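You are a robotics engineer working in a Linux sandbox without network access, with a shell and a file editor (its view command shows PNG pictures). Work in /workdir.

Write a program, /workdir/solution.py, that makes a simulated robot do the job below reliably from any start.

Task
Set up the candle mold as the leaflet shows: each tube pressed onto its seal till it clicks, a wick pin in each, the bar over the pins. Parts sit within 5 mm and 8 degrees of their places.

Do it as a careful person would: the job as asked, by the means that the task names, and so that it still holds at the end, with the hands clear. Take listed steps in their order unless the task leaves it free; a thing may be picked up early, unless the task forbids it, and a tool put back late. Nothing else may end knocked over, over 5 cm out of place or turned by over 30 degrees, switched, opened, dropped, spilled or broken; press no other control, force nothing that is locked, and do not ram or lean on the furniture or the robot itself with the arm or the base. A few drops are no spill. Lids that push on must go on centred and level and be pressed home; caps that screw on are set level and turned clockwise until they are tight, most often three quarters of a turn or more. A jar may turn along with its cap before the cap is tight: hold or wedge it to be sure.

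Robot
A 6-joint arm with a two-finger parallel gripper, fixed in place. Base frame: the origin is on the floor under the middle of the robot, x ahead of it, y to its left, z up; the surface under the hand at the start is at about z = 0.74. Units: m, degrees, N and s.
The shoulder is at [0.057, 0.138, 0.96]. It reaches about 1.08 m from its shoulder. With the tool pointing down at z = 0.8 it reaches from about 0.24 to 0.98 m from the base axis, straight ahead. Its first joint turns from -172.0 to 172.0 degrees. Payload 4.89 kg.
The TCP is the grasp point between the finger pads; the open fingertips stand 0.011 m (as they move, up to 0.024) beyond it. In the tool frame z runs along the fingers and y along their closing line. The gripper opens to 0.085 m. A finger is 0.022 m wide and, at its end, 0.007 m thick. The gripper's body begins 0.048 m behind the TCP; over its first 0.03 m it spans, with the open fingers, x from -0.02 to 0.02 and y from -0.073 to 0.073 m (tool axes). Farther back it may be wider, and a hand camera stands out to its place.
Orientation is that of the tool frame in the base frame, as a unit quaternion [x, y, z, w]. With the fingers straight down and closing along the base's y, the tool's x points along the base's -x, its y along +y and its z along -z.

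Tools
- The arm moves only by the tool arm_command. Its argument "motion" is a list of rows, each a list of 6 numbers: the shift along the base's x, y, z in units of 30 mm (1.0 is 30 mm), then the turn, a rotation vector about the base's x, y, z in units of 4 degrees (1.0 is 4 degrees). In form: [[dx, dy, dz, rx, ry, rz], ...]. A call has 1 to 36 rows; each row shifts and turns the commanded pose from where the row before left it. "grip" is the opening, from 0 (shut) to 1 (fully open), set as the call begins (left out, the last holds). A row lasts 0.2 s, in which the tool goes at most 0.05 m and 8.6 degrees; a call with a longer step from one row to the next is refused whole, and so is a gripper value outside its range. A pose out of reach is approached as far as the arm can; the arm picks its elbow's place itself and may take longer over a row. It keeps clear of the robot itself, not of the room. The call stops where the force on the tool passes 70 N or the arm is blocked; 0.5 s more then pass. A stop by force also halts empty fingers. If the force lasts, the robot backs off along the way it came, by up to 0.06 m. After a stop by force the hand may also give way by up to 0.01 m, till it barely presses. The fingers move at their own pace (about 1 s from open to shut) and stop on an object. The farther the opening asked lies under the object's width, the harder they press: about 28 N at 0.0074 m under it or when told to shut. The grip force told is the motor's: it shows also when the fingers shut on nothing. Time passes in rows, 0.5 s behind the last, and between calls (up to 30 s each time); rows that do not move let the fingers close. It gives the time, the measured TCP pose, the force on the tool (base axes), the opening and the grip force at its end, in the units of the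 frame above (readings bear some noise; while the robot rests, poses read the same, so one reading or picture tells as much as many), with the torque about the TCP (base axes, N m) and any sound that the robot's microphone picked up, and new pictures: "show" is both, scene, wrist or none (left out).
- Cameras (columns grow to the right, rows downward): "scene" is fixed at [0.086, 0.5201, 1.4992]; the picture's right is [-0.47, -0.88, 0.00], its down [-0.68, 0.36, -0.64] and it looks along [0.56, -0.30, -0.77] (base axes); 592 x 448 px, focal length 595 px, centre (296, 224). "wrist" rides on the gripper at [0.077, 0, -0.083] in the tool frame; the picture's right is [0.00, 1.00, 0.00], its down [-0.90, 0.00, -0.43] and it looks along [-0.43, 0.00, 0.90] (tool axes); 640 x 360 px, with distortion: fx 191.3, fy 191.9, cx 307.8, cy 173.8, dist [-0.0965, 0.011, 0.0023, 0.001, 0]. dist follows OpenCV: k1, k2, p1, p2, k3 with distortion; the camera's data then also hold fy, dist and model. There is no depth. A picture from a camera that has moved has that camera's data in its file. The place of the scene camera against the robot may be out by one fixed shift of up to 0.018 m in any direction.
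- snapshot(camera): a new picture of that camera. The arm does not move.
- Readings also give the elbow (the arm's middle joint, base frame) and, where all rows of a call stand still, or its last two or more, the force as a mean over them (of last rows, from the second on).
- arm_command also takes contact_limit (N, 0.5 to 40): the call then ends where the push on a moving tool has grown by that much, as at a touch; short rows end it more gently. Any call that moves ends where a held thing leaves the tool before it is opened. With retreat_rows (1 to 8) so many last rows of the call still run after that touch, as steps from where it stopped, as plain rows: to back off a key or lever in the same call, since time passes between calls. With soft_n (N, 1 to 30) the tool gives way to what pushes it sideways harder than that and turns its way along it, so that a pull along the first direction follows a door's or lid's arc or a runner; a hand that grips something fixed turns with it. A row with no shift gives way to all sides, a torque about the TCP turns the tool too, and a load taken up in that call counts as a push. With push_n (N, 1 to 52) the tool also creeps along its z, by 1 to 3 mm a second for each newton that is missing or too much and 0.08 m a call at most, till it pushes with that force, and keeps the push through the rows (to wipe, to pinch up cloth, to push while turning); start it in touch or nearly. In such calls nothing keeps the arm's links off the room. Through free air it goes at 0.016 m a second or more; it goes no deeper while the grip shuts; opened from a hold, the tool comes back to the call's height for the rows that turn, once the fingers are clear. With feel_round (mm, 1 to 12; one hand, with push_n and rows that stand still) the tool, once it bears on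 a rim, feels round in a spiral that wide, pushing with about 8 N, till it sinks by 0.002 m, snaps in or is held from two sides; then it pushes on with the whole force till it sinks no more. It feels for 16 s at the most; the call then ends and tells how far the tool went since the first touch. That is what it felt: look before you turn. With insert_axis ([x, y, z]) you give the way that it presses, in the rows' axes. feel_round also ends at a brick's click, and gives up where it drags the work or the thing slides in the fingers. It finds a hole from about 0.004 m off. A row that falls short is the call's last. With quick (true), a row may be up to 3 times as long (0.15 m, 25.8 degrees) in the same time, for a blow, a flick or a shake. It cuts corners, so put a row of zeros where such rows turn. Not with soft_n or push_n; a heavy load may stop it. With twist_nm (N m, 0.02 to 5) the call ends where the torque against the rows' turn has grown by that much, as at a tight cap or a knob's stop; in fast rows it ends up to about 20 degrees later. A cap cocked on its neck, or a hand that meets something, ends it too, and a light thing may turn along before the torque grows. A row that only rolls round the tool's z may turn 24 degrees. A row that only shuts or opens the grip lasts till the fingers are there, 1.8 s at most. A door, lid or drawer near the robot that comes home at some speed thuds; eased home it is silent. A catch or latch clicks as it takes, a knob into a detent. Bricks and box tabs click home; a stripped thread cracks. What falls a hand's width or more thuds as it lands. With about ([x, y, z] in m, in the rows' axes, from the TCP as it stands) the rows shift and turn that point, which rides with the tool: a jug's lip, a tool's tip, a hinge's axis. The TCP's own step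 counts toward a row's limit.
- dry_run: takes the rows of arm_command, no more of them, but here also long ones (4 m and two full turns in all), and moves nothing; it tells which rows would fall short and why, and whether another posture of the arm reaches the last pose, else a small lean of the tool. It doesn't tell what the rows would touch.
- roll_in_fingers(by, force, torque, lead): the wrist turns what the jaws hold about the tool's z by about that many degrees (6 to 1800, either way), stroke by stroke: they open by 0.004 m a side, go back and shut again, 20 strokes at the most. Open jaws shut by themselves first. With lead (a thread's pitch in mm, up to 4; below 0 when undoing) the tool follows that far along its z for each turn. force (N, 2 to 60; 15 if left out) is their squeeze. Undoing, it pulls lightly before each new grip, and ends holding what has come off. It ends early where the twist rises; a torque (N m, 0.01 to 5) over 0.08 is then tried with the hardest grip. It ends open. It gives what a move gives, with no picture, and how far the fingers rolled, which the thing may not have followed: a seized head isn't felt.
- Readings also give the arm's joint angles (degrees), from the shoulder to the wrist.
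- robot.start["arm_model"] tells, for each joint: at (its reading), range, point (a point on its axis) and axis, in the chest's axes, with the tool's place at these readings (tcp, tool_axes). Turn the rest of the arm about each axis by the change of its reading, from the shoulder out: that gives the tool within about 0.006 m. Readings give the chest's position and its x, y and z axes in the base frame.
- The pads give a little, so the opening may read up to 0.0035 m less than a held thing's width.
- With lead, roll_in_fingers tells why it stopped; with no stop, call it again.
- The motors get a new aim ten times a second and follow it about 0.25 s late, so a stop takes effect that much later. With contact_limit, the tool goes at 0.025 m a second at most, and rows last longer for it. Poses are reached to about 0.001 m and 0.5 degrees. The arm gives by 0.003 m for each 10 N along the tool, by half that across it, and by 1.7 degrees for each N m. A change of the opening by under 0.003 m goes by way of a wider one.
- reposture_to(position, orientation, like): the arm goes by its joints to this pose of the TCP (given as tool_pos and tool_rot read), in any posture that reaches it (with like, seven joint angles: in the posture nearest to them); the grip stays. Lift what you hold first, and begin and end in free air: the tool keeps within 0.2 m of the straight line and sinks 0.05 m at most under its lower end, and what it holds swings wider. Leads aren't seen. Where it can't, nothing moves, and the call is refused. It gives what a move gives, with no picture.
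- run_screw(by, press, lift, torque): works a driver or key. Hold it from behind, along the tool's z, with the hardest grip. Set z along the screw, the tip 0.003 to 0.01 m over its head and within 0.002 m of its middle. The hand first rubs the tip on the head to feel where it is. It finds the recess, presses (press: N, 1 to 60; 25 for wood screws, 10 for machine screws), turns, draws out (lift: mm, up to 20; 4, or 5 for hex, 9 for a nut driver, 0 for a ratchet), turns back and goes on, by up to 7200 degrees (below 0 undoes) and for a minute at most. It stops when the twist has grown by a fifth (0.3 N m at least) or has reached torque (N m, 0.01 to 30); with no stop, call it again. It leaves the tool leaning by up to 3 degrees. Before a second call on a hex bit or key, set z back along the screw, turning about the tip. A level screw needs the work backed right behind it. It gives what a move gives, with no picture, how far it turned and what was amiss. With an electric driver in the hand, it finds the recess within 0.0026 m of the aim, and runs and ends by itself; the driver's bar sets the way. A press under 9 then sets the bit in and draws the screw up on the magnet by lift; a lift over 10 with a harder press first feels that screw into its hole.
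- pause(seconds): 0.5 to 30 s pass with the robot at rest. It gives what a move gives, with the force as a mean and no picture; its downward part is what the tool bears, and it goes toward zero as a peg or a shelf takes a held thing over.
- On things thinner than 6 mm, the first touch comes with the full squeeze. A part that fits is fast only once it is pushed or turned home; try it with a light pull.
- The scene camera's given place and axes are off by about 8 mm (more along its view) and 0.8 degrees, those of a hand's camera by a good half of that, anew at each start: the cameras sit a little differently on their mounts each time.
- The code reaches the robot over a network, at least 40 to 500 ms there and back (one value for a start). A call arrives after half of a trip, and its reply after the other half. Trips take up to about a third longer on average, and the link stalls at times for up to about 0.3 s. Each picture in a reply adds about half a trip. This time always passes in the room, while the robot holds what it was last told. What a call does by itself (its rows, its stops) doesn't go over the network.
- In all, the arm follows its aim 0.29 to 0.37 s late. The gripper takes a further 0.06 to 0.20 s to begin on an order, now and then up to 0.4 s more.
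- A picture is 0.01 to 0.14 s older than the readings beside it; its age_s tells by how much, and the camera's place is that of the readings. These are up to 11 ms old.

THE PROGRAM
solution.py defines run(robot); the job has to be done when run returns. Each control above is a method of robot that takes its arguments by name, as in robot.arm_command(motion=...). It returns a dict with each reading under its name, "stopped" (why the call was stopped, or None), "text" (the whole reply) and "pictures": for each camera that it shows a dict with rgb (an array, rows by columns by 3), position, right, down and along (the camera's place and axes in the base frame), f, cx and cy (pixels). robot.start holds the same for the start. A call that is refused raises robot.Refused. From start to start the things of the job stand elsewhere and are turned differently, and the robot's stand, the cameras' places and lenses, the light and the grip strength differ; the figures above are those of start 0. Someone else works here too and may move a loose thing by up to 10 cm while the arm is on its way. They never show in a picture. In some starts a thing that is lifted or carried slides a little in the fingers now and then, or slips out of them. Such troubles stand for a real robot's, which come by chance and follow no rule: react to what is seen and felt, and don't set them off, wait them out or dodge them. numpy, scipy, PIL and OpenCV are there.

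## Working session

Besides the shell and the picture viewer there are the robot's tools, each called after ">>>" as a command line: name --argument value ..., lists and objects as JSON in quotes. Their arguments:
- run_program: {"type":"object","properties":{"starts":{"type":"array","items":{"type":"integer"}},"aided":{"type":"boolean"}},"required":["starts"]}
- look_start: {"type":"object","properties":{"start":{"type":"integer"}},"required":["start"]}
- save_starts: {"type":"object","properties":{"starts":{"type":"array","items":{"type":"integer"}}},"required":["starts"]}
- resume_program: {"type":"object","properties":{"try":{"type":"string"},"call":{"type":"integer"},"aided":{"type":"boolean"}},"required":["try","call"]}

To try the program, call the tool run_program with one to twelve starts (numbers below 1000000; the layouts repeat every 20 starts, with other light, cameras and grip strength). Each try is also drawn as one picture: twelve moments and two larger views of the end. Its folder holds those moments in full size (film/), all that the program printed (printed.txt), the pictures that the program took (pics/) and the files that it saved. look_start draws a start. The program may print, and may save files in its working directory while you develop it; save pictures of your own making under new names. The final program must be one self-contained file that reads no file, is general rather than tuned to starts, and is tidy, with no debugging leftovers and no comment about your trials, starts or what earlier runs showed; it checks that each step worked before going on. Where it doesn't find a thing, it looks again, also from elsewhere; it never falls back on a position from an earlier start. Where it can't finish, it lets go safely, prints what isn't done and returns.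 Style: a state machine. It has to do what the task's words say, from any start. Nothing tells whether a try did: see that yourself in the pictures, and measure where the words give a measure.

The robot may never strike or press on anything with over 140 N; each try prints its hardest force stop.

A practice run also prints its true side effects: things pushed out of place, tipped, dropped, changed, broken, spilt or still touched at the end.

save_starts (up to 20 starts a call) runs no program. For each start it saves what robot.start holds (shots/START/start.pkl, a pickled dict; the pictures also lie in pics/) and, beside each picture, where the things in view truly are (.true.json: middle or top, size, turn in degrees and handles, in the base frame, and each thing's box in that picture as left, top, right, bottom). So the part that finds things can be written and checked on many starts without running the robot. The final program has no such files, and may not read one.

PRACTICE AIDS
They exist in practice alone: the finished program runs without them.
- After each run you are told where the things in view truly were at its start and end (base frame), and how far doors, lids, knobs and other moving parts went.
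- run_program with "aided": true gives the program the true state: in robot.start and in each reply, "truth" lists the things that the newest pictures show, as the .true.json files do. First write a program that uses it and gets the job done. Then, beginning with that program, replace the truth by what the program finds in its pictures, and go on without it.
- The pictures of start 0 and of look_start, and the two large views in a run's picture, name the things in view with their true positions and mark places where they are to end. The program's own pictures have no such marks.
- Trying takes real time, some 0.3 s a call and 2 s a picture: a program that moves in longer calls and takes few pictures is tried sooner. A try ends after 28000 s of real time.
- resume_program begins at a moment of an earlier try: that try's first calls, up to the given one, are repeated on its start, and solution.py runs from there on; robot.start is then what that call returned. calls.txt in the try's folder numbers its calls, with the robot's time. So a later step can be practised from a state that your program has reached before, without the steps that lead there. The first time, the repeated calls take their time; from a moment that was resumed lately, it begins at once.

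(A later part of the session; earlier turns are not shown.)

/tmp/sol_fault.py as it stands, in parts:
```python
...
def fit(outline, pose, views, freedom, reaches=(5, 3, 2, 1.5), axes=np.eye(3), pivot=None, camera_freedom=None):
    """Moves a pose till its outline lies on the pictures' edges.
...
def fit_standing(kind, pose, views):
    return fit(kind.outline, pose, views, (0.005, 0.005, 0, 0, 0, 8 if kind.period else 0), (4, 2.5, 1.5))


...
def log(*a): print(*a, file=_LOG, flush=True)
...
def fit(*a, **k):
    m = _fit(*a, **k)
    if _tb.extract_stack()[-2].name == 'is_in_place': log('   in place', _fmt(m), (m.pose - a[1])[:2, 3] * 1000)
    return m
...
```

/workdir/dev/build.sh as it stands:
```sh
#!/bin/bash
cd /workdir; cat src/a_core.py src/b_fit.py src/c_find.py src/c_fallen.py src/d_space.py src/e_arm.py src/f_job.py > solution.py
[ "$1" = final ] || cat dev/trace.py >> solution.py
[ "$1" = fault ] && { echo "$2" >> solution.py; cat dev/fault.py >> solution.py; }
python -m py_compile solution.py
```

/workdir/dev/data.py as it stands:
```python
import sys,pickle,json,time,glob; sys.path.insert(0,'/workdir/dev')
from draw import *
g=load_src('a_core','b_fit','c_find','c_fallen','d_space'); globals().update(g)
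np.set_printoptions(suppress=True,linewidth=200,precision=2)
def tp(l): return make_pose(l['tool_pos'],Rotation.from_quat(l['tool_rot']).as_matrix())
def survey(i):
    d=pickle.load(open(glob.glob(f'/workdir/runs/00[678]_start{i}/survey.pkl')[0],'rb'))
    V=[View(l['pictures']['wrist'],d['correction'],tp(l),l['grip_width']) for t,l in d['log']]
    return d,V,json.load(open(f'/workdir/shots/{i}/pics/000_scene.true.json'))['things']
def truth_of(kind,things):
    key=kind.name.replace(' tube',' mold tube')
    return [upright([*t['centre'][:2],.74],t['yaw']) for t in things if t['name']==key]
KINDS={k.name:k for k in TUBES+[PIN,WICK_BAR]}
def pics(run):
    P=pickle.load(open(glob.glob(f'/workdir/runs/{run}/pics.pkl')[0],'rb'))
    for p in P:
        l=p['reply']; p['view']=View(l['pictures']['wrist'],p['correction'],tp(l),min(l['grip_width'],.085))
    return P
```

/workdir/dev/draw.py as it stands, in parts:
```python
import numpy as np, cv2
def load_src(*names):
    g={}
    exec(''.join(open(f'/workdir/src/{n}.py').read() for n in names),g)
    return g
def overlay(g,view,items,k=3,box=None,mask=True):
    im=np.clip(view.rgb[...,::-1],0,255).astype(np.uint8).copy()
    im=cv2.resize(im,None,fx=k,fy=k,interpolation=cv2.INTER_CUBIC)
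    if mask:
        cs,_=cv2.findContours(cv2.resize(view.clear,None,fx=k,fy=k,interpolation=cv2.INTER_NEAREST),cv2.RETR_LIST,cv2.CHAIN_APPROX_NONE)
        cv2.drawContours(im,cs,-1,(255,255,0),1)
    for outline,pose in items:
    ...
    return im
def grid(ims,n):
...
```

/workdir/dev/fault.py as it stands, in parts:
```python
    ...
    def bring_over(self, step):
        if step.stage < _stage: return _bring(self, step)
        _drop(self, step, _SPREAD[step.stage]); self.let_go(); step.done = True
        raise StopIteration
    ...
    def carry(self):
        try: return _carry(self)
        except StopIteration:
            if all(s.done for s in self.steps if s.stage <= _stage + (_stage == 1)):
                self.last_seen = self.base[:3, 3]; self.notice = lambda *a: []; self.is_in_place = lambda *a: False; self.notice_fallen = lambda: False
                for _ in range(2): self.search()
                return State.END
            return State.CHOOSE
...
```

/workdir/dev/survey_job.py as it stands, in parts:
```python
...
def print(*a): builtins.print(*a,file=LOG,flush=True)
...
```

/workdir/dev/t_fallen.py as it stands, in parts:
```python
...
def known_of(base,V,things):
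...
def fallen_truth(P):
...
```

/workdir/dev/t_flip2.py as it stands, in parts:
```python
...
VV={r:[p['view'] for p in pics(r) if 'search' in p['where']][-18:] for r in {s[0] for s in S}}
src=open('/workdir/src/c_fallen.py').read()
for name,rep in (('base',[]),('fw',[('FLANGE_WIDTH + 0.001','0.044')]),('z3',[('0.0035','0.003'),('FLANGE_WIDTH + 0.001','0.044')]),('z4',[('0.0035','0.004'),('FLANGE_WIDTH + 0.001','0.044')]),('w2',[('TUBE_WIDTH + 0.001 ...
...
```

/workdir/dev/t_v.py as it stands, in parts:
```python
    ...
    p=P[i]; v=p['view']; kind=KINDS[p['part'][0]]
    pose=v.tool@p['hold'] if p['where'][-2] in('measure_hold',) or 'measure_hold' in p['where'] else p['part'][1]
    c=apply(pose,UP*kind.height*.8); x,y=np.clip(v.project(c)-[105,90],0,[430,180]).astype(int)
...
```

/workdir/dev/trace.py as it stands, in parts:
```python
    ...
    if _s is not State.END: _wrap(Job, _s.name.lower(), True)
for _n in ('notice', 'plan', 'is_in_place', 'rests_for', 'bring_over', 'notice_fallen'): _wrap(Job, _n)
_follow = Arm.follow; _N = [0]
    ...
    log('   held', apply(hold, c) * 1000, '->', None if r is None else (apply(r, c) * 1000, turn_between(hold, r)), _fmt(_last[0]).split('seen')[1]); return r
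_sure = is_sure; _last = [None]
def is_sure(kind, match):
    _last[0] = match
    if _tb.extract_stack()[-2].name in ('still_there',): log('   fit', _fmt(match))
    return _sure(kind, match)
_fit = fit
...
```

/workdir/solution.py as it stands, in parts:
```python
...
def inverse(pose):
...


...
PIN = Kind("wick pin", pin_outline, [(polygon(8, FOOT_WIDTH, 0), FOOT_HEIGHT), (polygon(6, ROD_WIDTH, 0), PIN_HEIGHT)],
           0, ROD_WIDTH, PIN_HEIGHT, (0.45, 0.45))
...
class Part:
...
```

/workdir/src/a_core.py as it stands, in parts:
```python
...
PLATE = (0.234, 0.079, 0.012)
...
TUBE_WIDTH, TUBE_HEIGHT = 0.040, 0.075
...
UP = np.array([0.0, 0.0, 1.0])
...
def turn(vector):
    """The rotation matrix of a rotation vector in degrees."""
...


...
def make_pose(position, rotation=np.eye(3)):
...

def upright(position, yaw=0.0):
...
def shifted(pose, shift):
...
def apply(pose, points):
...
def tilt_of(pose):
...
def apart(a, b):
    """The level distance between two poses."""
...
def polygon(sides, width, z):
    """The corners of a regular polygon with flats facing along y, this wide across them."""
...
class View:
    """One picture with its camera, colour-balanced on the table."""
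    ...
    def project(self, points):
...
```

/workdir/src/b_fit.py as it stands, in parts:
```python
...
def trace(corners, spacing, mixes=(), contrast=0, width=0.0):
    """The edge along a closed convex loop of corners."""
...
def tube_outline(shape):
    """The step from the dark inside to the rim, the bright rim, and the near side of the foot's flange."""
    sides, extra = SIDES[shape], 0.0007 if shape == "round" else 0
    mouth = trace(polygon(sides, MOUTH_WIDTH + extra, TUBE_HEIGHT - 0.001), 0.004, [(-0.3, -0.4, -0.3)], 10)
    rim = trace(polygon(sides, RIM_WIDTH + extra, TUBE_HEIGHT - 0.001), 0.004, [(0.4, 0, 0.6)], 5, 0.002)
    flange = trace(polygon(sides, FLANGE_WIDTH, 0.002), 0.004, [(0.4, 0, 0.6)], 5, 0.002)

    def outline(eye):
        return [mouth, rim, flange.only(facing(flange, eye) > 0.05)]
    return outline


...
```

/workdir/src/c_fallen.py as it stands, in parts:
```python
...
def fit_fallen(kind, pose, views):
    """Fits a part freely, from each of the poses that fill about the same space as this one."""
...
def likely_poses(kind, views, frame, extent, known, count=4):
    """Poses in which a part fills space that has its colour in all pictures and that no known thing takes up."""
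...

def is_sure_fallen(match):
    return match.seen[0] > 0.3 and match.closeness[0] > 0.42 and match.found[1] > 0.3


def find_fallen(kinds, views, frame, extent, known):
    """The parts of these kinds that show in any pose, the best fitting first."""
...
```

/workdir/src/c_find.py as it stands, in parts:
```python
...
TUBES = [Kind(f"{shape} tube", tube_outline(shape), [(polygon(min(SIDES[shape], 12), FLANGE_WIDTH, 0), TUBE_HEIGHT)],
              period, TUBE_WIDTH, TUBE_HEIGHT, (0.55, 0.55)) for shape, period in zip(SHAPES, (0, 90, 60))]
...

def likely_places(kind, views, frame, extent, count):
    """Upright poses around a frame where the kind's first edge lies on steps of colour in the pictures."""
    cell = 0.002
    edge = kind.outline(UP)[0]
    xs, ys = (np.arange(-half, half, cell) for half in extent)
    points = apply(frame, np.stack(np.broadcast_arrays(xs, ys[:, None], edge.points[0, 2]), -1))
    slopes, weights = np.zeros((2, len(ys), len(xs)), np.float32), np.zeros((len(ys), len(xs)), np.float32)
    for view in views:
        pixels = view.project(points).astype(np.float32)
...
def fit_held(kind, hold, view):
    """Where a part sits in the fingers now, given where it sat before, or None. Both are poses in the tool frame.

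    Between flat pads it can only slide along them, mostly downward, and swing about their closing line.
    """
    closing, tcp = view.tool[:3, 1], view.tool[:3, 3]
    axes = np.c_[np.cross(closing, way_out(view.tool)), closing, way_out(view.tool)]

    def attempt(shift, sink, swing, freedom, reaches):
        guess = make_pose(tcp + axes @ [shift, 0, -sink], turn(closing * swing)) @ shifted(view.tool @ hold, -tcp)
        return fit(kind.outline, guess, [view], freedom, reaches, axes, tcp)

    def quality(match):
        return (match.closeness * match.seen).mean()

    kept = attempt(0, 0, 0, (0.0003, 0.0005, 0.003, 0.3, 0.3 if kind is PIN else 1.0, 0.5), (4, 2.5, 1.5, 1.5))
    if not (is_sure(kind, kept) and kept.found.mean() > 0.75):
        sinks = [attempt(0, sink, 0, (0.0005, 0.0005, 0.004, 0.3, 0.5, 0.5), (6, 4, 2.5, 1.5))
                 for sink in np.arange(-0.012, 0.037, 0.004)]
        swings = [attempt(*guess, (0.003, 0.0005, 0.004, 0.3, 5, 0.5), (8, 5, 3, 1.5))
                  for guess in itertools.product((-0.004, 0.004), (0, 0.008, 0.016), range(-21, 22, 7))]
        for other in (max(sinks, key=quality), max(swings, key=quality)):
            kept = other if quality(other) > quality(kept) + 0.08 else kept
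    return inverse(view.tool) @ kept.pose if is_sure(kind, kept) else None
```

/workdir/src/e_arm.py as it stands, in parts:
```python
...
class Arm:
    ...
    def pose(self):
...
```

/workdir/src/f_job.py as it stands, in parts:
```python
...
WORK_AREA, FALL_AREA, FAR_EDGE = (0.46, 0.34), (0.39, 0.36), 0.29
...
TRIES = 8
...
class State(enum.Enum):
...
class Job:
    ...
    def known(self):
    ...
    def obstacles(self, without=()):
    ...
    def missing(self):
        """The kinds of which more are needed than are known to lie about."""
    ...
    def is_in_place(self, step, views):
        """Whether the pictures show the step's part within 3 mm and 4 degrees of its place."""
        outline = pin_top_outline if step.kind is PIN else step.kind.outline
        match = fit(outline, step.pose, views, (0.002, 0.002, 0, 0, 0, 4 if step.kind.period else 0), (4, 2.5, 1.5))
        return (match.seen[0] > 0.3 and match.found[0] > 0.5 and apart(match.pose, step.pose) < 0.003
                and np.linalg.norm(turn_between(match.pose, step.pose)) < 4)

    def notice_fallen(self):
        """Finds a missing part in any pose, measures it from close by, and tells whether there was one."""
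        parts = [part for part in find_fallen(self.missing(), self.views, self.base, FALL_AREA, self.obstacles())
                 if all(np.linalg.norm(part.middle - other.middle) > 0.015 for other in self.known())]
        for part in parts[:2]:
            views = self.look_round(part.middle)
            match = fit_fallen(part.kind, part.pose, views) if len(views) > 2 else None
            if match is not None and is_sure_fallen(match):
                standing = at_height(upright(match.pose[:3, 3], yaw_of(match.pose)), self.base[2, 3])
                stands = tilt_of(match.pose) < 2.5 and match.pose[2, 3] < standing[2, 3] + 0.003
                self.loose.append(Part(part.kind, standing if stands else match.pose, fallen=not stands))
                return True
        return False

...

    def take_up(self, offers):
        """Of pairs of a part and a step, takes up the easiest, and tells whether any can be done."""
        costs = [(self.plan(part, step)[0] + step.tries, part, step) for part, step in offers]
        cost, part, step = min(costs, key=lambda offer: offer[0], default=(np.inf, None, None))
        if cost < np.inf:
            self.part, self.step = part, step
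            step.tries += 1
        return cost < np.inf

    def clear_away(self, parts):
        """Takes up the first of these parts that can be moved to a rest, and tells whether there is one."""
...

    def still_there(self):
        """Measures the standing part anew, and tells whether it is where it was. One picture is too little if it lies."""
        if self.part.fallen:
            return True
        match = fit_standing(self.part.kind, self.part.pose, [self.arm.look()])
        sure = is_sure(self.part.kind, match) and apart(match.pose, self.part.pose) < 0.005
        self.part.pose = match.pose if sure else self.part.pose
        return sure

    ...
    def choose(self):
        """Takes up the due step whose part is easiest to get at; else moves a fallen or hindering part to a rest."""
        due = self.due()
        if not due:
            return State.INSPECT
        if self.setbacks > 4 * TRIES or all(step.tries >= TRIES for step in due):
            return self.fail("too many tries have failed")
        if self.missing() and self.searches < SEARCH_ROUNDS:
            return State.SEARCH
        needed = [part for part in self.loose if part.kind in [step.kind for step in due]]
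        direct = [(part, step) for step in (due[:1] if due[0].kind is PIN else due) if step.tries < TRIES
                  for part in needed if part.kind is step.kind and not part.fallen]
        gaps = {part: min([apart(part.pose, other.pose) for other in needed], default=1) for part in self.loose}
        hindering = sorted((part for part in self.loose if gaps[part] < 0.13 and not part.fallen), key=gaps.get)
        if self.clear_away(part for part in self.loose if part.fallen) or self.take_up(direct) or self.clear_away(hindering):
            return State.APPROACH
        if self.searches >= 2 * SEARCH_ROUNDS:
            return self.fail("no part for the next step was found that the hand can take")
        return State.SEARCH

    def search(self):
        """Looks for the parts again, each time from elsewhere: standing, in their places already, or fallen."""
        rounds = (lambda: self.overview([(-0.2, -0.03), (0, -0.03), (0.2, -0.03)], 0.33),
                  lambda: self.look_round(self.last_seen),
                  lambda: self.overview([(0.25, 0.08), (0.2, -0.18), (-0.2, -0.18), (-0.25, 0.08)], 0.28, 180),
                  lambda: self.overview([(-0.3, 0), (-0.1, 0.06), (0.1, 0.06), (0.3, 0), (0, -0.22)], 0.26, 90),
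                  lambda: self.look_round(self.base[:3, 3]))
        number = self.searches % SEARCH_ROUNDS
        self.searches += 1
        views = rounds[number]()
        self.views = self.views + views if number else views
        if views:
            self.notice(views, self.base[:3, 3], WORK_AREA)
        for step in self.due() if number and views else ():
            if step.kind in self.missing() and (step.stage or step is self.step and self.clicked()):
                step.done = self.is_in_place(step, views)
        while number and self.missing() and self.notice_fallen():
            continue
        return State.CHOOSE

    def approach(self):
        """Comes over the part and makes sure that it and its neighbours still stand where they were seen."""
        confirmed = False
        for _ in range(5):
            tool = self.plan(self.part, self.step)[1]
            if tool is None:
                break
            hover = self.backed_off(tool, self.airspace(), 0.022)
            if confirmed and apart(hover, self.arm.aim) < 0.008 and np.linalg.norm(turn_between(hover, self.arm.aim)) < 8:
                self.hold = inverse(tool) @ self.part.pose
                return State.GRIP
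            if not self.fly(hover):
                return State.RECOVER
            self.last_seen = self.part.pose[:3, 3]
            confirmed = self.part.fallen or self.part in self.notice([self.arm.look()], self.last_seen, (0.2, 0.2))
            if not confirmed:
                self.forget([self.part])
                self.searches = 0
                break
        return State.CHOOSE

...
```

View /workdir/v/a.png

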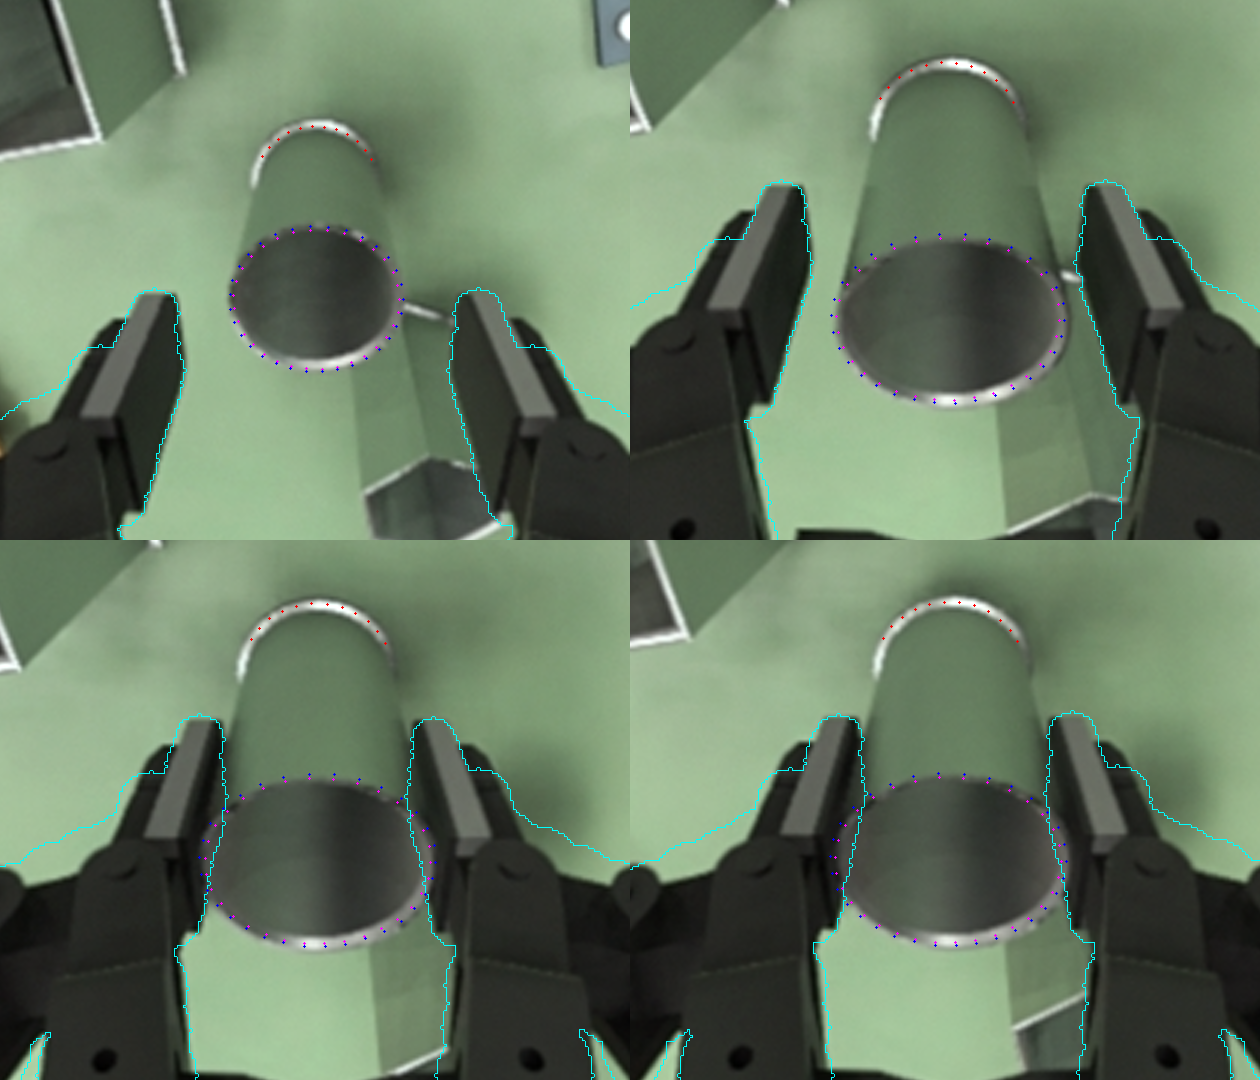

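```bash
cd /workdir; cat > dev/t_margin.py <<'E'
import re,glob,sys,collections
D=collections.defaultdict(list)
for pat in sys.argv[1:]:
  for f in sorted(glob.glob(f'/workdir/runs/{pat}_start*/log.txt')):
    w=''
    for l in open(f):
        if l.startswith('=='): w=' '.join(l.split()[4:7])
        m=re.match(r'   (fit|held|in place) .*found \[([^\]]*)\]',l)
        if m:
            k='pin' if 'pin' in w and 'bar' not in w else 'bar' if 'bar' in w else w.split()[1]
            D[k,m[1]].append(([int(float(x)) for x in m[2].split()],f.split('/')[3]))
for k in sorted(D):
    a=sorted(D[k],key=lambda x:min(x[0][:2])); print(k,len(a),' '.join(f"{x[0]}{x[1].replace('start','')}" for x in a[:5]).replace(', ',','))
E
python dev/t_margin.py '01[0-9]'
```

```text
('bar', 'fit') 88 [100,0,100,100]013_13 [100,0,100,100]013_13 [100,0,100,100]013_13 [100,20,100,100]013_13 [80,25,100,100]013_13
('bar', 'held') 63 [100,67]015_17 [100,75]015_17 [84,100]015_14 [86,100]015_14 [86,100]015_14
('bar', 'in place') 54 [62]017_13 [62]017_19 [75]015_15 [75]015_15 [99,83,83,92]012_1
('pin', 'fit') 228 [62,100]010_0 [97,75]014_4 [97,75]014_4 [97,81]013_10 [97,81]014_4
('pin', 'held') 250 [44,100]010_0 [44,100]010_0 [50,88]013_10 [50,100]017_8 [56,100]013_10
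('pin', 'in place') 74 [0]015_15 [0]015_15 [2]015_14 [4]015_15 [4]015_15
('round', 'fit') 97 [0,0,0]012_2 [0,0,0]017_8 [44,72,100]017_10 [44,72,50]018_30 [50,59,100]018_30
('round', 'held') 92 [54,71,100]018_33 [58,57,100]017_13 [59,59,92]017_5 [62,73,75]012_4 [70,68,100]013_8
('round', 'in place') 27 [66,100,100]012_4 [75,91,100]017_13 [78,100,100]012_3 [78,91,100]013_13 [91,100,100]013_10
('six-sided', 'fit') 104 [0,0,0]018_30 [100,48,100]018_27 [100,69,100]015_14 [100,70,100]015_14 [73,83,100]013_13
('six-sided', 'held') 99 [71,91,100]013_13 [100,73,100]012_5 [73,100,100]017_19 [95,74,92]013_7 [75,95,100]017_13
('six-sided', 'in place') 28 [77,100,100]012_5 [90,100,100]012_4 [93,100,100]012_3 [100,100,100]012_1 [100,100,100]012_2
('square', 'fit') 100 [0,0,0]017_5 [61,72,100]013_10 [61,95,100]015_16 [65,96,100]017_13 [67,85,100]013_13
('square', 'held') 98 [30,42,100]013_11 [30,38,100]013_11 [86,59,100]012_2 [61,91,100]012_4 [100,64,100]012_2
('square', 'in place') 27 [78,98,100]012_4 [97,100,100]012_5 [100,98,100]017_10 [100,100,100]012_1 [100,100,100]012_2
```

```bash
cd /workdir; cat > dev/mk_tubes.py <<'E'
from data import *
out=[]
for f in sorted(glob.glob('/workdir/runs/01[2-9]_start*/pics.pkl')+glob.glob('/workdir/runs/02*_start*/pics.pkl')):
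    run=f.split('/')[3]
    for i,p in enumerate(pickle.load(open(f,'rb'))):
        if not p['part'] or 'tube' not in p['part'][0] or 'truth' not in p['reply']: continue
        w=[x for x in ('still_there','measure_hold','release','approach') if x in p['where']]
        T=[t for t in p['reply']['truth'] if t['name'].replace(' mold','')==p['part'][0]]
        if not w or not T or T[0]['tilt']>1: continue
        t=T[0]; l=p['reply']
        out.append(dict(run=run,i=i,w=w[0],kind=p['part'][0],pic=l['pictures']['wrist'],corr=p['correction'],tool=tp(l),open=min(l['grip_width'],.085),pose=upright(np.array(t['centre'])-UP*.0385,t['yaw'])))
pickle.dump(out,open('/tmp/tubes.pkl','wb')); print(len(out))
E
python dev/mk_tubes.py; cat > dev/t_tubes.py <<'E'
from data import *
D=pickle.load(open('/tmp/tubes.pkl','rb'))
R=[]
for d in D:
    v=View(d['pic'],d['corr'],d['tool'],d['open']); k=KINDS[d['kind']]; pose=d['pose']
    if k.period==60: pose=max((pose@upright([0,0,0],a) for a in (0,30)),key=lambda p:fit_standing(k,p,[v]).closeness.sum())
    m=fit(k.outline,pose,[v],(.003,.003,.001,0,0,3 if k.period else 0),(4,2.5,1.5)); R.append((m.found[:2].min(),d,m,v,k))
R.sort(key=lambda r:r[0])
for name in ('round','square','six'):
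    S=[r for r in R if name in r[1]['kind']]; f=np.array([r[2].found for r in S]); e=np.array([apart(r[2].pose,r[1]['pose']) for r in S])*1000
    print(name,len(S),'pct 0/2/10/50',np.percentile(f,[0,2,10,50],axis=0).T.round(2).tolist(),'err',np.percentile(e,[50,90,100]))
ims=[];seen=set()
for f,d,m,v,k in R:
    if (d['run'],k.name) in seen: continue
    seen.add((d['run'],k.name)); print(d['run'],d['i'],d['w'],m.found)
    c=apply(m.pose,UP*.055); x,y=np.clip(v.project(c)-[70,75],0,[500,220]).astype(int)
    ims.append(overlay(g,v,[],3,(x,y,140,140),mask=False))
    if len(ims)==6: break
cv2.imwrite('/workdir/v/a.png',grid(ims,3))
E
python dev/t_tubes.py
```

```text
673
round 219 pct 0/2/10/50 [[0.0, 0.54, 0.71, 0.96], [0.0, 0.62, 0.72, 0.95], [0.0, 0.83, 0.92, 1.0]] err [0.93 1.66 2.32]
square 223 pct 0/2/10/50 [[0.78, 0.83, 0.94, 1.0], [0.59, 0.81, 0.91, 1.0], [0.05, 0.74, 1.0, 1.0]] err [0.76 1.29 1.78]
six 231 pct 0/2/10/50 [[0.0, 0.78, 0.86, 1.0], [0.0, 0.81, 0.9, 1.0], [0.0, 0.92, 1.0, 1.0]] err [0.8  1.23 1.79]
012_start5 9 approach [0. 0. 1.]
013_start8 26 approach [0. 0. 0.]
013_start10 14 measure_hold [0.43 0.48 1.  ]
018_start30 11 still_there [0.53 0.62 0.83]
018_start33 11 still_there [0.53 0.78 0.83]
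012_start2 21 measure_hold [1.   0.59 1.  ]
```

View /workdir/v/a.png

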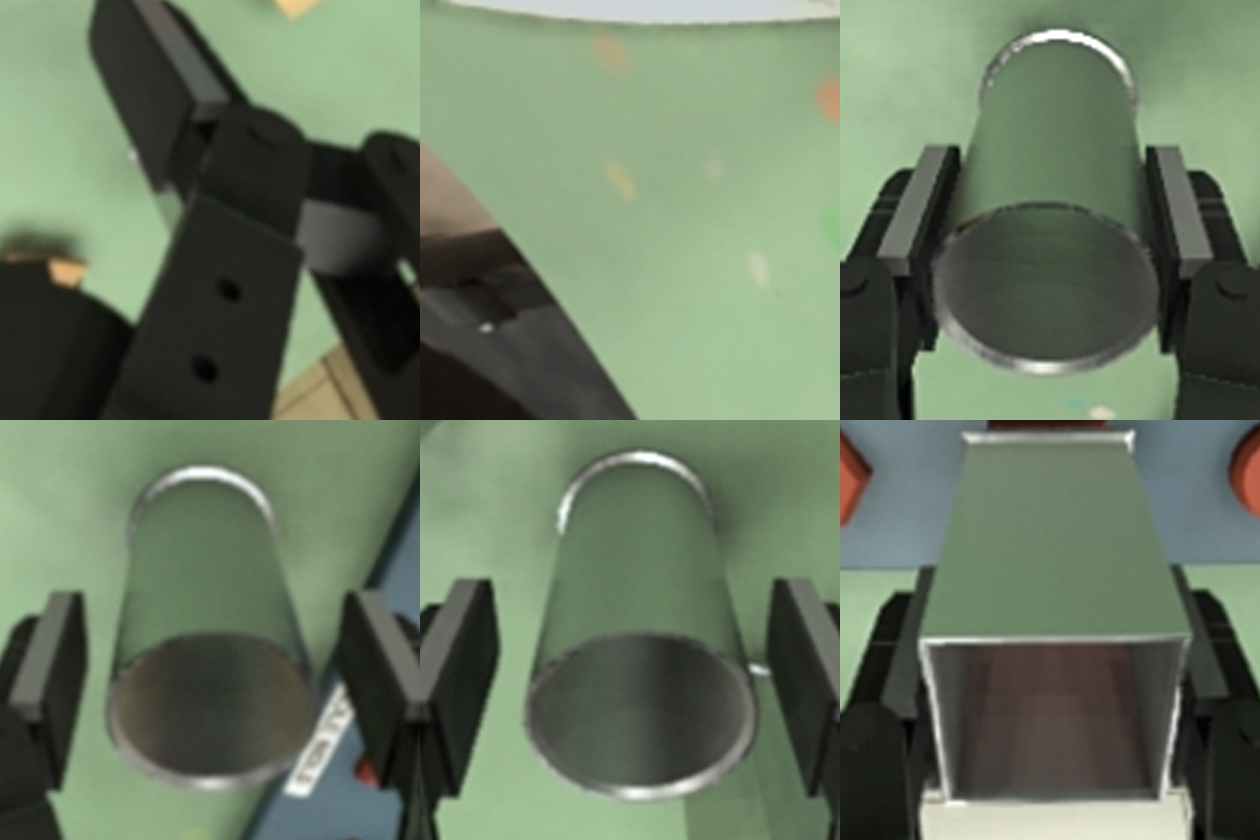

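```bash
cd /workdir; cp -r src src_v2; python - <<'E'
def sub(f,a,b):
    s=open(f).read(); assert s.count(a)==1,(f,a,s.count(a)); open(f,'w').write(s.replace(a,b))
sub('src/b_fit.py','''    """The step from the dark inside to the rim, the bright rim, and the near side of the foot's flange."""''','''    """The step from the dark inside to the rim, the bright rim, the step from it to green, and the foot's flange."""''')
sub('src/b_fit.py','''    flange = trace(''','''    outside = trace(polygon(sides, TUBE_WIDTH + extra, TUBE_HEIGHT - 0.001), 0.004, [(0.9, -1.8, 0.9)], 5)
    flange = trace(''')
sub('src/b_fit.py','[mouth, rim, flange.only','[mouth, rim, outside, flange.only')
s=open('dev/t_tubes.py').read()
s=s.replace("R.append((m.found[:2].min(),d,m,v,k))","m.seen[0]>.25 and R.append((m.found.mean(),d,m,v,k))")
s=s.replace("f=np.array([r[2].found for r in S])","f=np.array([[*r[2].found,r[2].found.mean()] for r in S])")
open('dev/t_tubes.py','w').write(s)
E
python dev/t_tubes.py; cat dev/t_shape.py; ls dev
```

```text
round 217 pct 0/2/10/50 [[0.28, 0.5, 0.62, 0.95], [0.29, 0.47, 0.62, 0.95], [0.0, 0.17, 0.58, 0.91], [0.58, 0.83, 0.92, 1.0], [0.56, 0.63, 0.74, 0.93]] err [0.88 1.51 2.09]
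square 223 pct 0/2/10/50 [[0.61, 0.66, 0.91, 1.0], [0.59, 0.8, 0.91, 1.0], [0.0, 0.0, 0.12, 0.72], [0.05, 0.74, 1.0, 1.0], [0.55, 0.75, 0.76, 0.9]] err [0.74 1.29 1.71]
six 230 pct 0/2/10/50 [[0.67, 0.75, 0.85, 1.0], [0.72, 0.79, 0.9, 1.0], [0.06, 0.11, 0.42, 0.89], [0.25, 0.92, 1.0, 1.0], [0.74, 0.77, 0.83, 0.93]] err [0.78 1.25 1.6 ]
012_start1 26 approach [0.86 0.82 0.47 0.05]
018_start30 11 still_there [0.53 0.53 0.31 0.85]
013_start10 16 measure_hold [0.52 0.62 0.29 1.  ]
017_start19 13 measure_hold [0.74 0.71 0.15 0.83]
018_start24 25 still_there [0.28 0.31 0.97 0.92]
012_start4 32 measure_hold [0.78 0.87 0.   0.92]
from data import *
import sys
def test(views,things,tag):
    for k in TUBES:
        T=truth_of(k,things)[0]; T=at_height(T,z)
        row=[]
        for o in TUBES:
            ms=[fit_standing(o,T@upright([0,0,0],a),views) for a in ([0] if o is k or not o.period else np.arange(0,o.period,15))]
            m=max(ms,key=lambda m:m.closeness[:2].mean()); row.append(m)
        me=row[TUBES.index(k)]
        if me.seen[0]*len(views)<.5: continue
        oth=max((m for m in row if m is not me),key=lambda m:m.closeness[:2].mean())
        print(tag,k.name[:5],'found',me.found,'close',me.closeness,'| other',oth.found[:2],oth.closeness[:2],'margin %.2f'%(me.closeness[:2].mean()-oth.closeness[:2].mean()))
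for i in range(20):
    d,V,things=survey(i); z=d['base'][2,3]
    test(V,things,i)
all0.pkl
ba.py
ba2.py
build.sh
data.py
draw.py
fault.py
fix0.pkl
geo.py
lib0.py
mk_tubes.py
mont.py
sheet.py
show.sh
sum.sh
survey_job.py
t5.py
t_area.py
t_base.py
t_close.py
t_dim.py
t_edge.py
t_fallen.py
t_find.py
t_fit.py
t_flip.py
t_flip2.py
t_held.py
t_k.py
t_leaf.py
t_look.py
t_margin.py
t_moves.py
t_orth.py
t_other.py
t_refuse.py
t_rel.py
t_seed.py
t_shape.py
t_slide.py
t_tubes.py
t_v.py
t_votes.py
trace.py
x0.pkl
```

```bash
cd /workdir; cp src_v2/b_fit.py src/b_fit.py; python - <<'E'
s=open('dev/t_tubes.py').read()
s=s.replace("ims=[];seen=set()","""for w in ('approach','still_there','measure_hold','release'):
    S=[r for r in R if r[1]['w']==w and 'round' in r[1]['kind']]; print(w,len(S),[r[2].found.round(2).tolist() for r in S[:5]])
ims=[];seen=set()""").replace("print(d['run'],d['i'],d['w'],m.found)","pass")
open('dev/t_tubes.py','w').write(s)
E
python dev/t_tubes.py; for c in 7 5; do sed -i "s/\[(-0.3, -0.4, -0.3)\], [0-9]*)$/[(-0.3, -0.4, -0.3)], $c)/" src/b_fit.py; echo contrast $c; python dev/t_tubes.py; done; cp src_v2/b_fit.py src/b_fit.py
```

```text
round 217 pct 0/2/10/50 [[0.43, 0.63, 0.72, 0.96], [0.48, 0.64, 0.74, 0.95], [0.58, 0.83, 0.92, 1.0], [0.64, 0.74, 0.8, 0.96]] err [0.95 1.66 2.32]
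square 223 pct 0/2/10/50 [[0.78, 0.83, 0.94, 1.0], [0.59, 0.81, 0.91, 1.0], [0.05, 0.74, 1.0, 1.0], [0.59, 0.87, 0.95, 1.0]] err [0.76 1.29 1.78]
six 230 pct 0/2/10/50 [[0.71, 0.8, 0.87, 1.0], [0.72, 0.83, 0.9, 1.0], [0.25, 0.92, 1.0, 1.0], [0.71, 0.89, 0.92, 1.0]] err [0.8  1.23 1.79]
approach 43 [[0.72, 0.78, 1.0], [0.72, 0.81, 1.0], [0.78, 0.91, 1.0], [0.88, 0.91, 1.0], [0.88, 0.94, 1.0]]
still_there 58 [[0.53, 0.62, 0.83], [0.53, 0.78, 0.83], [0.74, 0.83, 0.58], [0.62, 0.66, 0.92], [0.66, 0.62, 1.0]]
measure_hold 89 [[0.43, 0.48, 1.0], [0.71, 0.77, 0.77], [0.68, 0.68, 0.92], [0.54, 0.75, 1.0], [0.7, 0.64, 1.0]]
release 27 [[0.84, 0.88, 1.0], [0.81, 0.91, 1.0], [0.97, 1.0, 1.0], [1.0, 1.0, 1.0], [1.0, 1.0, 1.0]]
contrast 7
round 217 pct 0/2/10/50 [[0.43, 0.66, 0.75, 0.96], [0.48, 0.66, 0.72, 0.95], [0.58, 0.83, 0.92, 1.0], [0.64, 0.76, 0.81, 0.96]] err [0.96 1.65 2.32]
square 223 pct 0/2/10/50 [[0.78, 0.86, 0.95, 1.0], [0.59, 0.81, 0.91, 1.0], [0.05, 0.74, 1.0, 1.0], [0.59, 0.87, 0.95, 1.0]] err [0.76 1.29 1.78]
six 230 pct 0/2/10/50 [[0.75, 0.8, 0.87, 1.0], [0.72, 0.83, 0.9, 1.0], [0.25, 0.92, 1.0, 1.0], [0.71, 0.9, 0.92, 1.0]] err [0.8  1.23 1.79]
approach 43 [[0.72, 0.78, 1.0], [0.72, 0.81, 1.0], [0.78, 0.91, 1.0], [0.88, 0.91, 1.0], [0.88, 0.94, 1.0]]
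still_there 58 [[0.66, 0.66, 0.83], [0.78, 0.78, 0.58], [0.69, 0.69, 0.92], [0.69, 0.62, 1.0], [0.84, 0.75, 0.75]]
measure_hold 89 [[0.43, 0.48, 1.0], [0.6, 0.48, 0.92], [0.68, 0.68, 0.92], [0.7, 0.67, 1.0], [0.65, 0.71, 1.0]]
release 27 [[0.84, 0.88, 1.0], [0.81, 0.91, 1.0], [0.97, 1.0, 1.0], [1.0, 1.0, 1.0], [1.0, 1.0, 1.0]]
contrast 5
round 217 pct 0/2/10/50 [[0.52, 0.67, 0.76, 0.96], [0.48, 0.66, 0.72, 0.95], [0.58, 0.83, 0.92, 1.0], [0.67, 0.78, 0.82, 0.96]] err [0.96 1.65 2.32]
square 223 pct 0/2/10/50 [[0.81, 0.86, 0.95, 1.0], [0.59, 0.81, 0.91, 1.0], [0.05, 0.74, 1.0, 1.0], [0.59, 0.87, 0.95, 1.0]] err [0.76 1.29 1.78]
six 230 pct 0/2/10/50 [[0.75, 0.8, 0.89, 1.0], [0.72, 0.83, 0.9, 1.0], [0.25, 0.92, 1.0, 1.0], [0.71, 0.9, 0.92, 1.0]] err [0.8  1.23 1.79]
approach 43 [[0.72, 0.78, 1.0], [0.72, 0.81, 1.0], [0.78, 0.91, 1.0], [0.88, 0.91, 1.0], [0.88, 0.94, 1.0]]
still_there 58 [[0.78, 0.78, 0.58], [0.69, 0.66, 0.83], [0.69, 0.62, 1.0], [0.75, 0.69, 0.92], [0.88, 0.75, 0.75]]
measure_hold 89 [[0.52, 0.48, 1.0], [0.67, 0.55, 1.0], [0.7, 0.67, 1.0], [0.76, 0.68, 0.92], [0.65, 0.71, 1.0]]
release 27 [[0.84, 0.88, 1.0], [0.81, 0.91, 1.0], [0.97, 1.0, 1.0], [1.0, 1.0, 1.0], [1.0, 1.0, 1.0]]
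```

```bash
cd /workdir; python - <<'E'
def sub(f,a,b):
    s=open(f).read(); assert s.count(a)==1,(f,a,s.count(a)); open(f,'w').write(s.replace(a,b))
sub('src/b_fit.py','[(-0.3, -0.4, -0.3)], 10)','[(-0.3, -0.4, -0.3)], 7)')
sub('src/c_find.py','''def likely_places(''','''def is_as_expected(match):
    """A milder test, for a close picture of a part whose place is known."""
    return match.seen[0] > 0.25 and match.found[:2].min() > 0.35 and np.sort(match.found)[-2:].mean() > 0.6


def likely_places(''')
sub('src/c_find.py','if not (is_sure(kind, kept) and kept.found.mean() > 0.75):','if not (is_as_expected(kept) and kept.found.mean() > 0.75):')
sub('src/c_find.py','kept.pose if is_sure(kind, kept) else None','kept.pose if is_as_expected(kept) else None')
sub('src/f_job.py','is_sure(self.part.kind, match) and','is_as_expected(match) and')
sub('dev/trace.py','''_sure = is_sure; _last = [None]
def is_sure(kind, match):''','''_sure = is_as_expected; _last = [None]
def is_as_expected(match):''')
sub('dev/trace.py','return _sure(kind, match)','return _sure(match)')
sub('dev/fault.py','if step.stage < _stage:','if step.stage is None or step.stage < _stage:')
sub('src/c_fallen.py','''def is_sure_fallen(''','''def likely_perches(kind, views, base):
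    """Poses of a tube that stands on the base, on a seal or on another tube, straight or askew. Its mouth shows them."""
    if kind not in TUBES:
        return []
    poses = [pose for z in (0.008, 0.017, PLATE[2] + TUBE_HEIGHT)
             for pose in likely_places(kind, views, shifted(base, UP * z), (0.17, 0.09), 4)]
    matches = [fit(kind.outline, pose @ make_pose(UP * TUBE_HEIGHT, turn(lean)) @ make_pose(-UP * TUBE_HEIGHT), views,
                   (0.005, 0.005, 0.005, 5, 5, 8 if kind.period else 0), (6, 4, 2.5, 1.5), pivot=apply(pose, UP * TUBE_HEIGHT))
               for pose in poses for lean in (np.zeros(3), *polygon(4, 16, 0))]
    best = []
    for match in sorted(matches, key=lambda match: -match.closeness.mean()):
        if is_sure(kind, match) and all(apart(match.pose, other.pose) > 0.03 for other in best):
            best.append(match)
    return best


def is_sure_fallen(''')
E
cat > dev/t_perch.py <<'E'
from data import *
from t_fallen import known_of, fallen_truth
for r in sys.argv[1:]:
    P=[p for p in pics(r) if 'search' in p['where']]; P=P[:9] if r.startswith('017') else P[-9:]; base=P[0]['base']; V=[p['view'] for p in P]
    things=fallen_truth(P); K=known_of(base,V,[t for t in things if 'tube' not in t['name']])
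    print(r,[(t['name'][:3],t['centre'],t['tilt']) for t in things if 'tube' in t['name']])
    def show(tag,kind,m):
        c=apply(m.pose,UP*(kind.height/2+.001)); t=min(things,key=lambda t:np.linalg.norm(t['centre']-c)); e=(c-t['centre'])*1000
        print('   ',tag,kind.name[:3],'is',t['name'][:3],'err',e.round(1),'tilt %.0f/%d'%(tilt_of(m.pose),t['tilt']),'found',m.found,'close',m.closeness)
    for kind in TUBES:
        t0=time.time()
        for m in likely_perches(kind,V,base): show('perch',kind,m)
        t1=time.time()
        for pose in likely_poses(kind,V,base,(.39,.36),K):
            m=fit_fallen(kind,pose,V)
            if is_sure_fallen(m): show('colour',kind,m)
    print('  time %.1f %.1f'%(t1-t0,time.time()-t1))
E
python dev/t_perch.py 018_start21 018_start24 018_start30 017_start18
```

```text
018_start21 [('rou', [0.572, 0.228, 0.761], 92), ('squ', [0.621, 0.347, 0.793], 13), ('six', [0.695, 0.238, 0.763], 92)]
    colour rou is rou err [-0.2  0.9 -1. ] tilt 92/92 found [0.84 0.95] close [0.71 0.82]
    perch squ is squ err [ 0.2 -0.5  0.5] tilt 13/13 found [0.95 0.94 0.91] close [0.77 0.8  0.82]
    colour six is six err [ 0.6 -0.7 -1. ] tilt 91/92 found [0.73 1.  ] close [0.61 0.97]
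  time 1.4 11.1
018_start24 [('rou', [0.811, 0.41, 0.77], 79), ('squ', [0.772, 0.357, 0.795], 11), ('six', [0.839, 0.266, 0.794], 12)]
    perch rou is six err [-0.3  0.1 -0.1] tilt 13/12 found [0.85 0.8  0.74] close [0.59 0.58 0.52]
    perch squ is squ err [-0.2 -0.2 -0. ] tilt 11/11 found [0.98 0.99 0.99] close [0.87 0.88 0.94]
    perch six is six err [ 0.1 -0.2 -0.1] tilt 12/12 found [0.96 0.94 0.95] close [0.74 0.77 0.9 ]
    colour six is six err [ 0.3 -0.7 -0. ] tilt 13/12 found [0.74 0.65] close [0.58 0.55]
  time 2.4 10.6
018_start30 [('rou', [0.626, -0.024, 0.792], 9), ('squ', [0.62, 0.055, 0.791], 0), ('six', [0.62, 0.13, 0.791], 0)]
    perch rou is rou err [-0.6 -0.   0. ] tilt 9/9 found [0.94 0.96 0.9 ] close [0.77 0.78 0.86]
    perch rou is six err [-0.7  0.4 -0.5] tilt 1/0 found [0.83 0.79 0.62] close [0.55 0.53 0.45]
    perch squ is squ err [-0.5  0.7 -0.4] tilt 0/0 found [0.99 0.99 0.9 ] close [0.86 0.89 0.81]
    perch six is six err [-0.7  0.5 -0.3] tilt 0/0 found [0.99 0.97 0.82] close [0.86 0.87 0.75]
    perch six is rou err [-0.5 -0.2 -0.3] tilt 9/9 found [0.6  0.68 0.6 ] close [0.44 0.46 0.43]
  time 4.0 8.3
017_start18 [('rou', [0.573, 0.389, 0.79], 0), ('squ', [0.626, 0.336, 0.791], 0), ('six', [0.679, 0.283, 0.79], 0)]
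    perch rou is rou err [-0.9  0.5 -0.1] tilt 0/0 found [1.   1.   0.89] close [0.87 0.89 0.85]
    perch rou is six err [-0.9  0.3 -0.7] tilt 0/0 found [0.81 0.8  0.75] close [0.57 0.55 0.55]
    perch squ is squ err [-0.5  0.6 -0.3] tilt 0/0 found [1.   1.   0.96] close [0.91 0.92 0.91]
    perch six is six err [-0.8  0.4 -0.5] tilt 0/0 found [1.   1.   0.92] close [0.9  0.91 0.88]
    perch six is rou err [-0.8  0.6 -0.1] tilt 0/0 found [0.68 0.74 0.65] close [0.5  0.52 0.49]
  time 3.5 10.3
```

```bash
cd /workdir; python - <<'E'
def sub(f,a,b):
    s=open(f).read(); assert s.count(a)==1,(f,a,s.count(a)); open(f,'w').write(s.replace(a,b))
f='src/c_fallen.py'
s=open(f).read()
a=s.index('def likely_perches'); b=s.index('def is_sure_fallen')
s=s[:a]+s[b:]+'''

def find_perched(kinds, views, base):
    """The tubes that stand on the base or on another tube, straight or askew, the best fitting first."""
    mouth, parts = make_pose(UP * TUBE_HEIGHT), []
    for kind, z in itertools.product([kind for kind in kinds if kind in TUBES], (0.008, 0.017, PLATE[2] + TUBE_HEIGHT)):
        freedom = (0.005, 0.005, 0.005, 5, 5, 8 if kind.period else 0)
        for pose in likely_places(kind, views, shifted(base, UP * z), (0.17, 0.09), 4):
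            for lean in (np.zeros(3), *polygon(4, 16, 0)):
                guess = pose @ mouth @ make_pose(np.zeros(3), turn(lean)) @ inverse(mouth)
                match = fit(kind.outline, guess, views, freedom, (6, 4, 2.5, 1.5), pivot=(pose @ mouth)[:3, 3])
                if is_sure(kind, match) and match.closeness.mean() > 0.55:
                    parts.append(Part(kind, match.pose, match.closeness.mean(), True))
    return sorted(parts, key=lambda part: -part.quality)
'''
open(f,'w').write(s)
f='src/f_job.py'
sub(f,'''    def notice_fallen(self):
        """Finds a missing part in any pose, measures it from close by, and tells whether there was one."""
        parts = [part for part in find_fallen(self.missing(), self.views, self.base, FALL_AREA, self.obstacles())
                 if all(np.linalg.norm(part.middle - other.middle) > 0.015 for other in self.known())]
        for part in parts[:2]:
''','''    def unknown(self, parts):
        return [part for part in parts if all(np.linalg.norm(part.middle - old.middle) > 0.015 for old in self.known())]

    def notice_perched(self):
        """Finds a missing tube that stands on the base, and tells whether there was one."""
        parts = self.unknown(find_perched(self.missing(), self.views, self.base))
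        self.loose += parts[:1]
        return bool(parts)

    def notice_fallen(self):
        """Finds a missing part in any pose, measures it from close by, and tells whether there was one."""
        for part in self.unknown(find_fallen(self.missing(), self.views, self.base, FALL_AREA, self.obstacles()))[:2]:
''')
sub(f,'self.missing() and self.notice_fallen():','self.missing() and (self.notice_perched() or self.notice_fallen()):')
sub(f,'within 3 mm and 4 degrees','within 4 mm and 4 degrees')
sub(f,'apart(match.pose, step.pose) < 0.003','apart(match.pose, step.pose) < 0.004')
sub(f,'''    def take_up(self, offers):''','''    def uses(self, parts):
        """Pairs of one of these parts and a due step that it can serve. The pins go in one after the other."""
        due = self.due()
        return [(part, step) for step in (due[:1] if due[0].kind is PIN else due) for part in parts
                if part.kind is step.kind and step.tries < TRIES]

    def take_up(self, offers):''')
sub(f,'''        direct = [(part, step) for step in (due[:1] if due[0].kind is PIN else due) if step.tries < TRIES
                  for part in needed if part.kind is step.kind and not part.fallen]
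        gaps = {part: min([apart(part.pose, other.pose) for other in needed], default=1) for part in self.loose}
        hindering = sorted((part for part in self.loose if gaps[part] < 0.13 and not part.fallen), key=gaps.get)
        if self.clear_away(part for part in self.loose if part.fallen) or self.take_up(direct) or self.clear_away(hindering):
            return State.APPROACH
''','''        fallen = [part for part in self.loose if part.fallen]
        standing = [part for part in self.loose if not part.fallen]
        gaps = {part: min([apart(part.pose, other.pose) for other in needed], default=1) for part in standing}
        hindering = sorted((part for part in standing if gaps[part] < 0.13), key=gaps.get)
        if (self.take_up(self.uses([part for part in fallen if tilt_of(part.pose) < 20])) or self.clear_away(fallen)
                or self.take_up(self.uses(standing)) or self.clear_away(hindering)):
            return State.APPROACH
''')
sub('dev/trace.py',"'notice_fallen'):","'notice_fallen', 'notice_perched'):")
sub('dev/fault.py',"self.notice_fallen = lambda: False","self.notice_fallen = self.notice_perched = lambda: False")
E
dev/build.sh fault "MODE='some'; CUT=2; MAXDROPS=2; PDROP={0:.45,1:.3,2:.7}; SPREAD={0:(.0,.012),1:(.0,.007),2:(.0,.006)}"; python -c "
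import ast;ast.parse(open('solution.py').read())"
```

```text
(no output)
```

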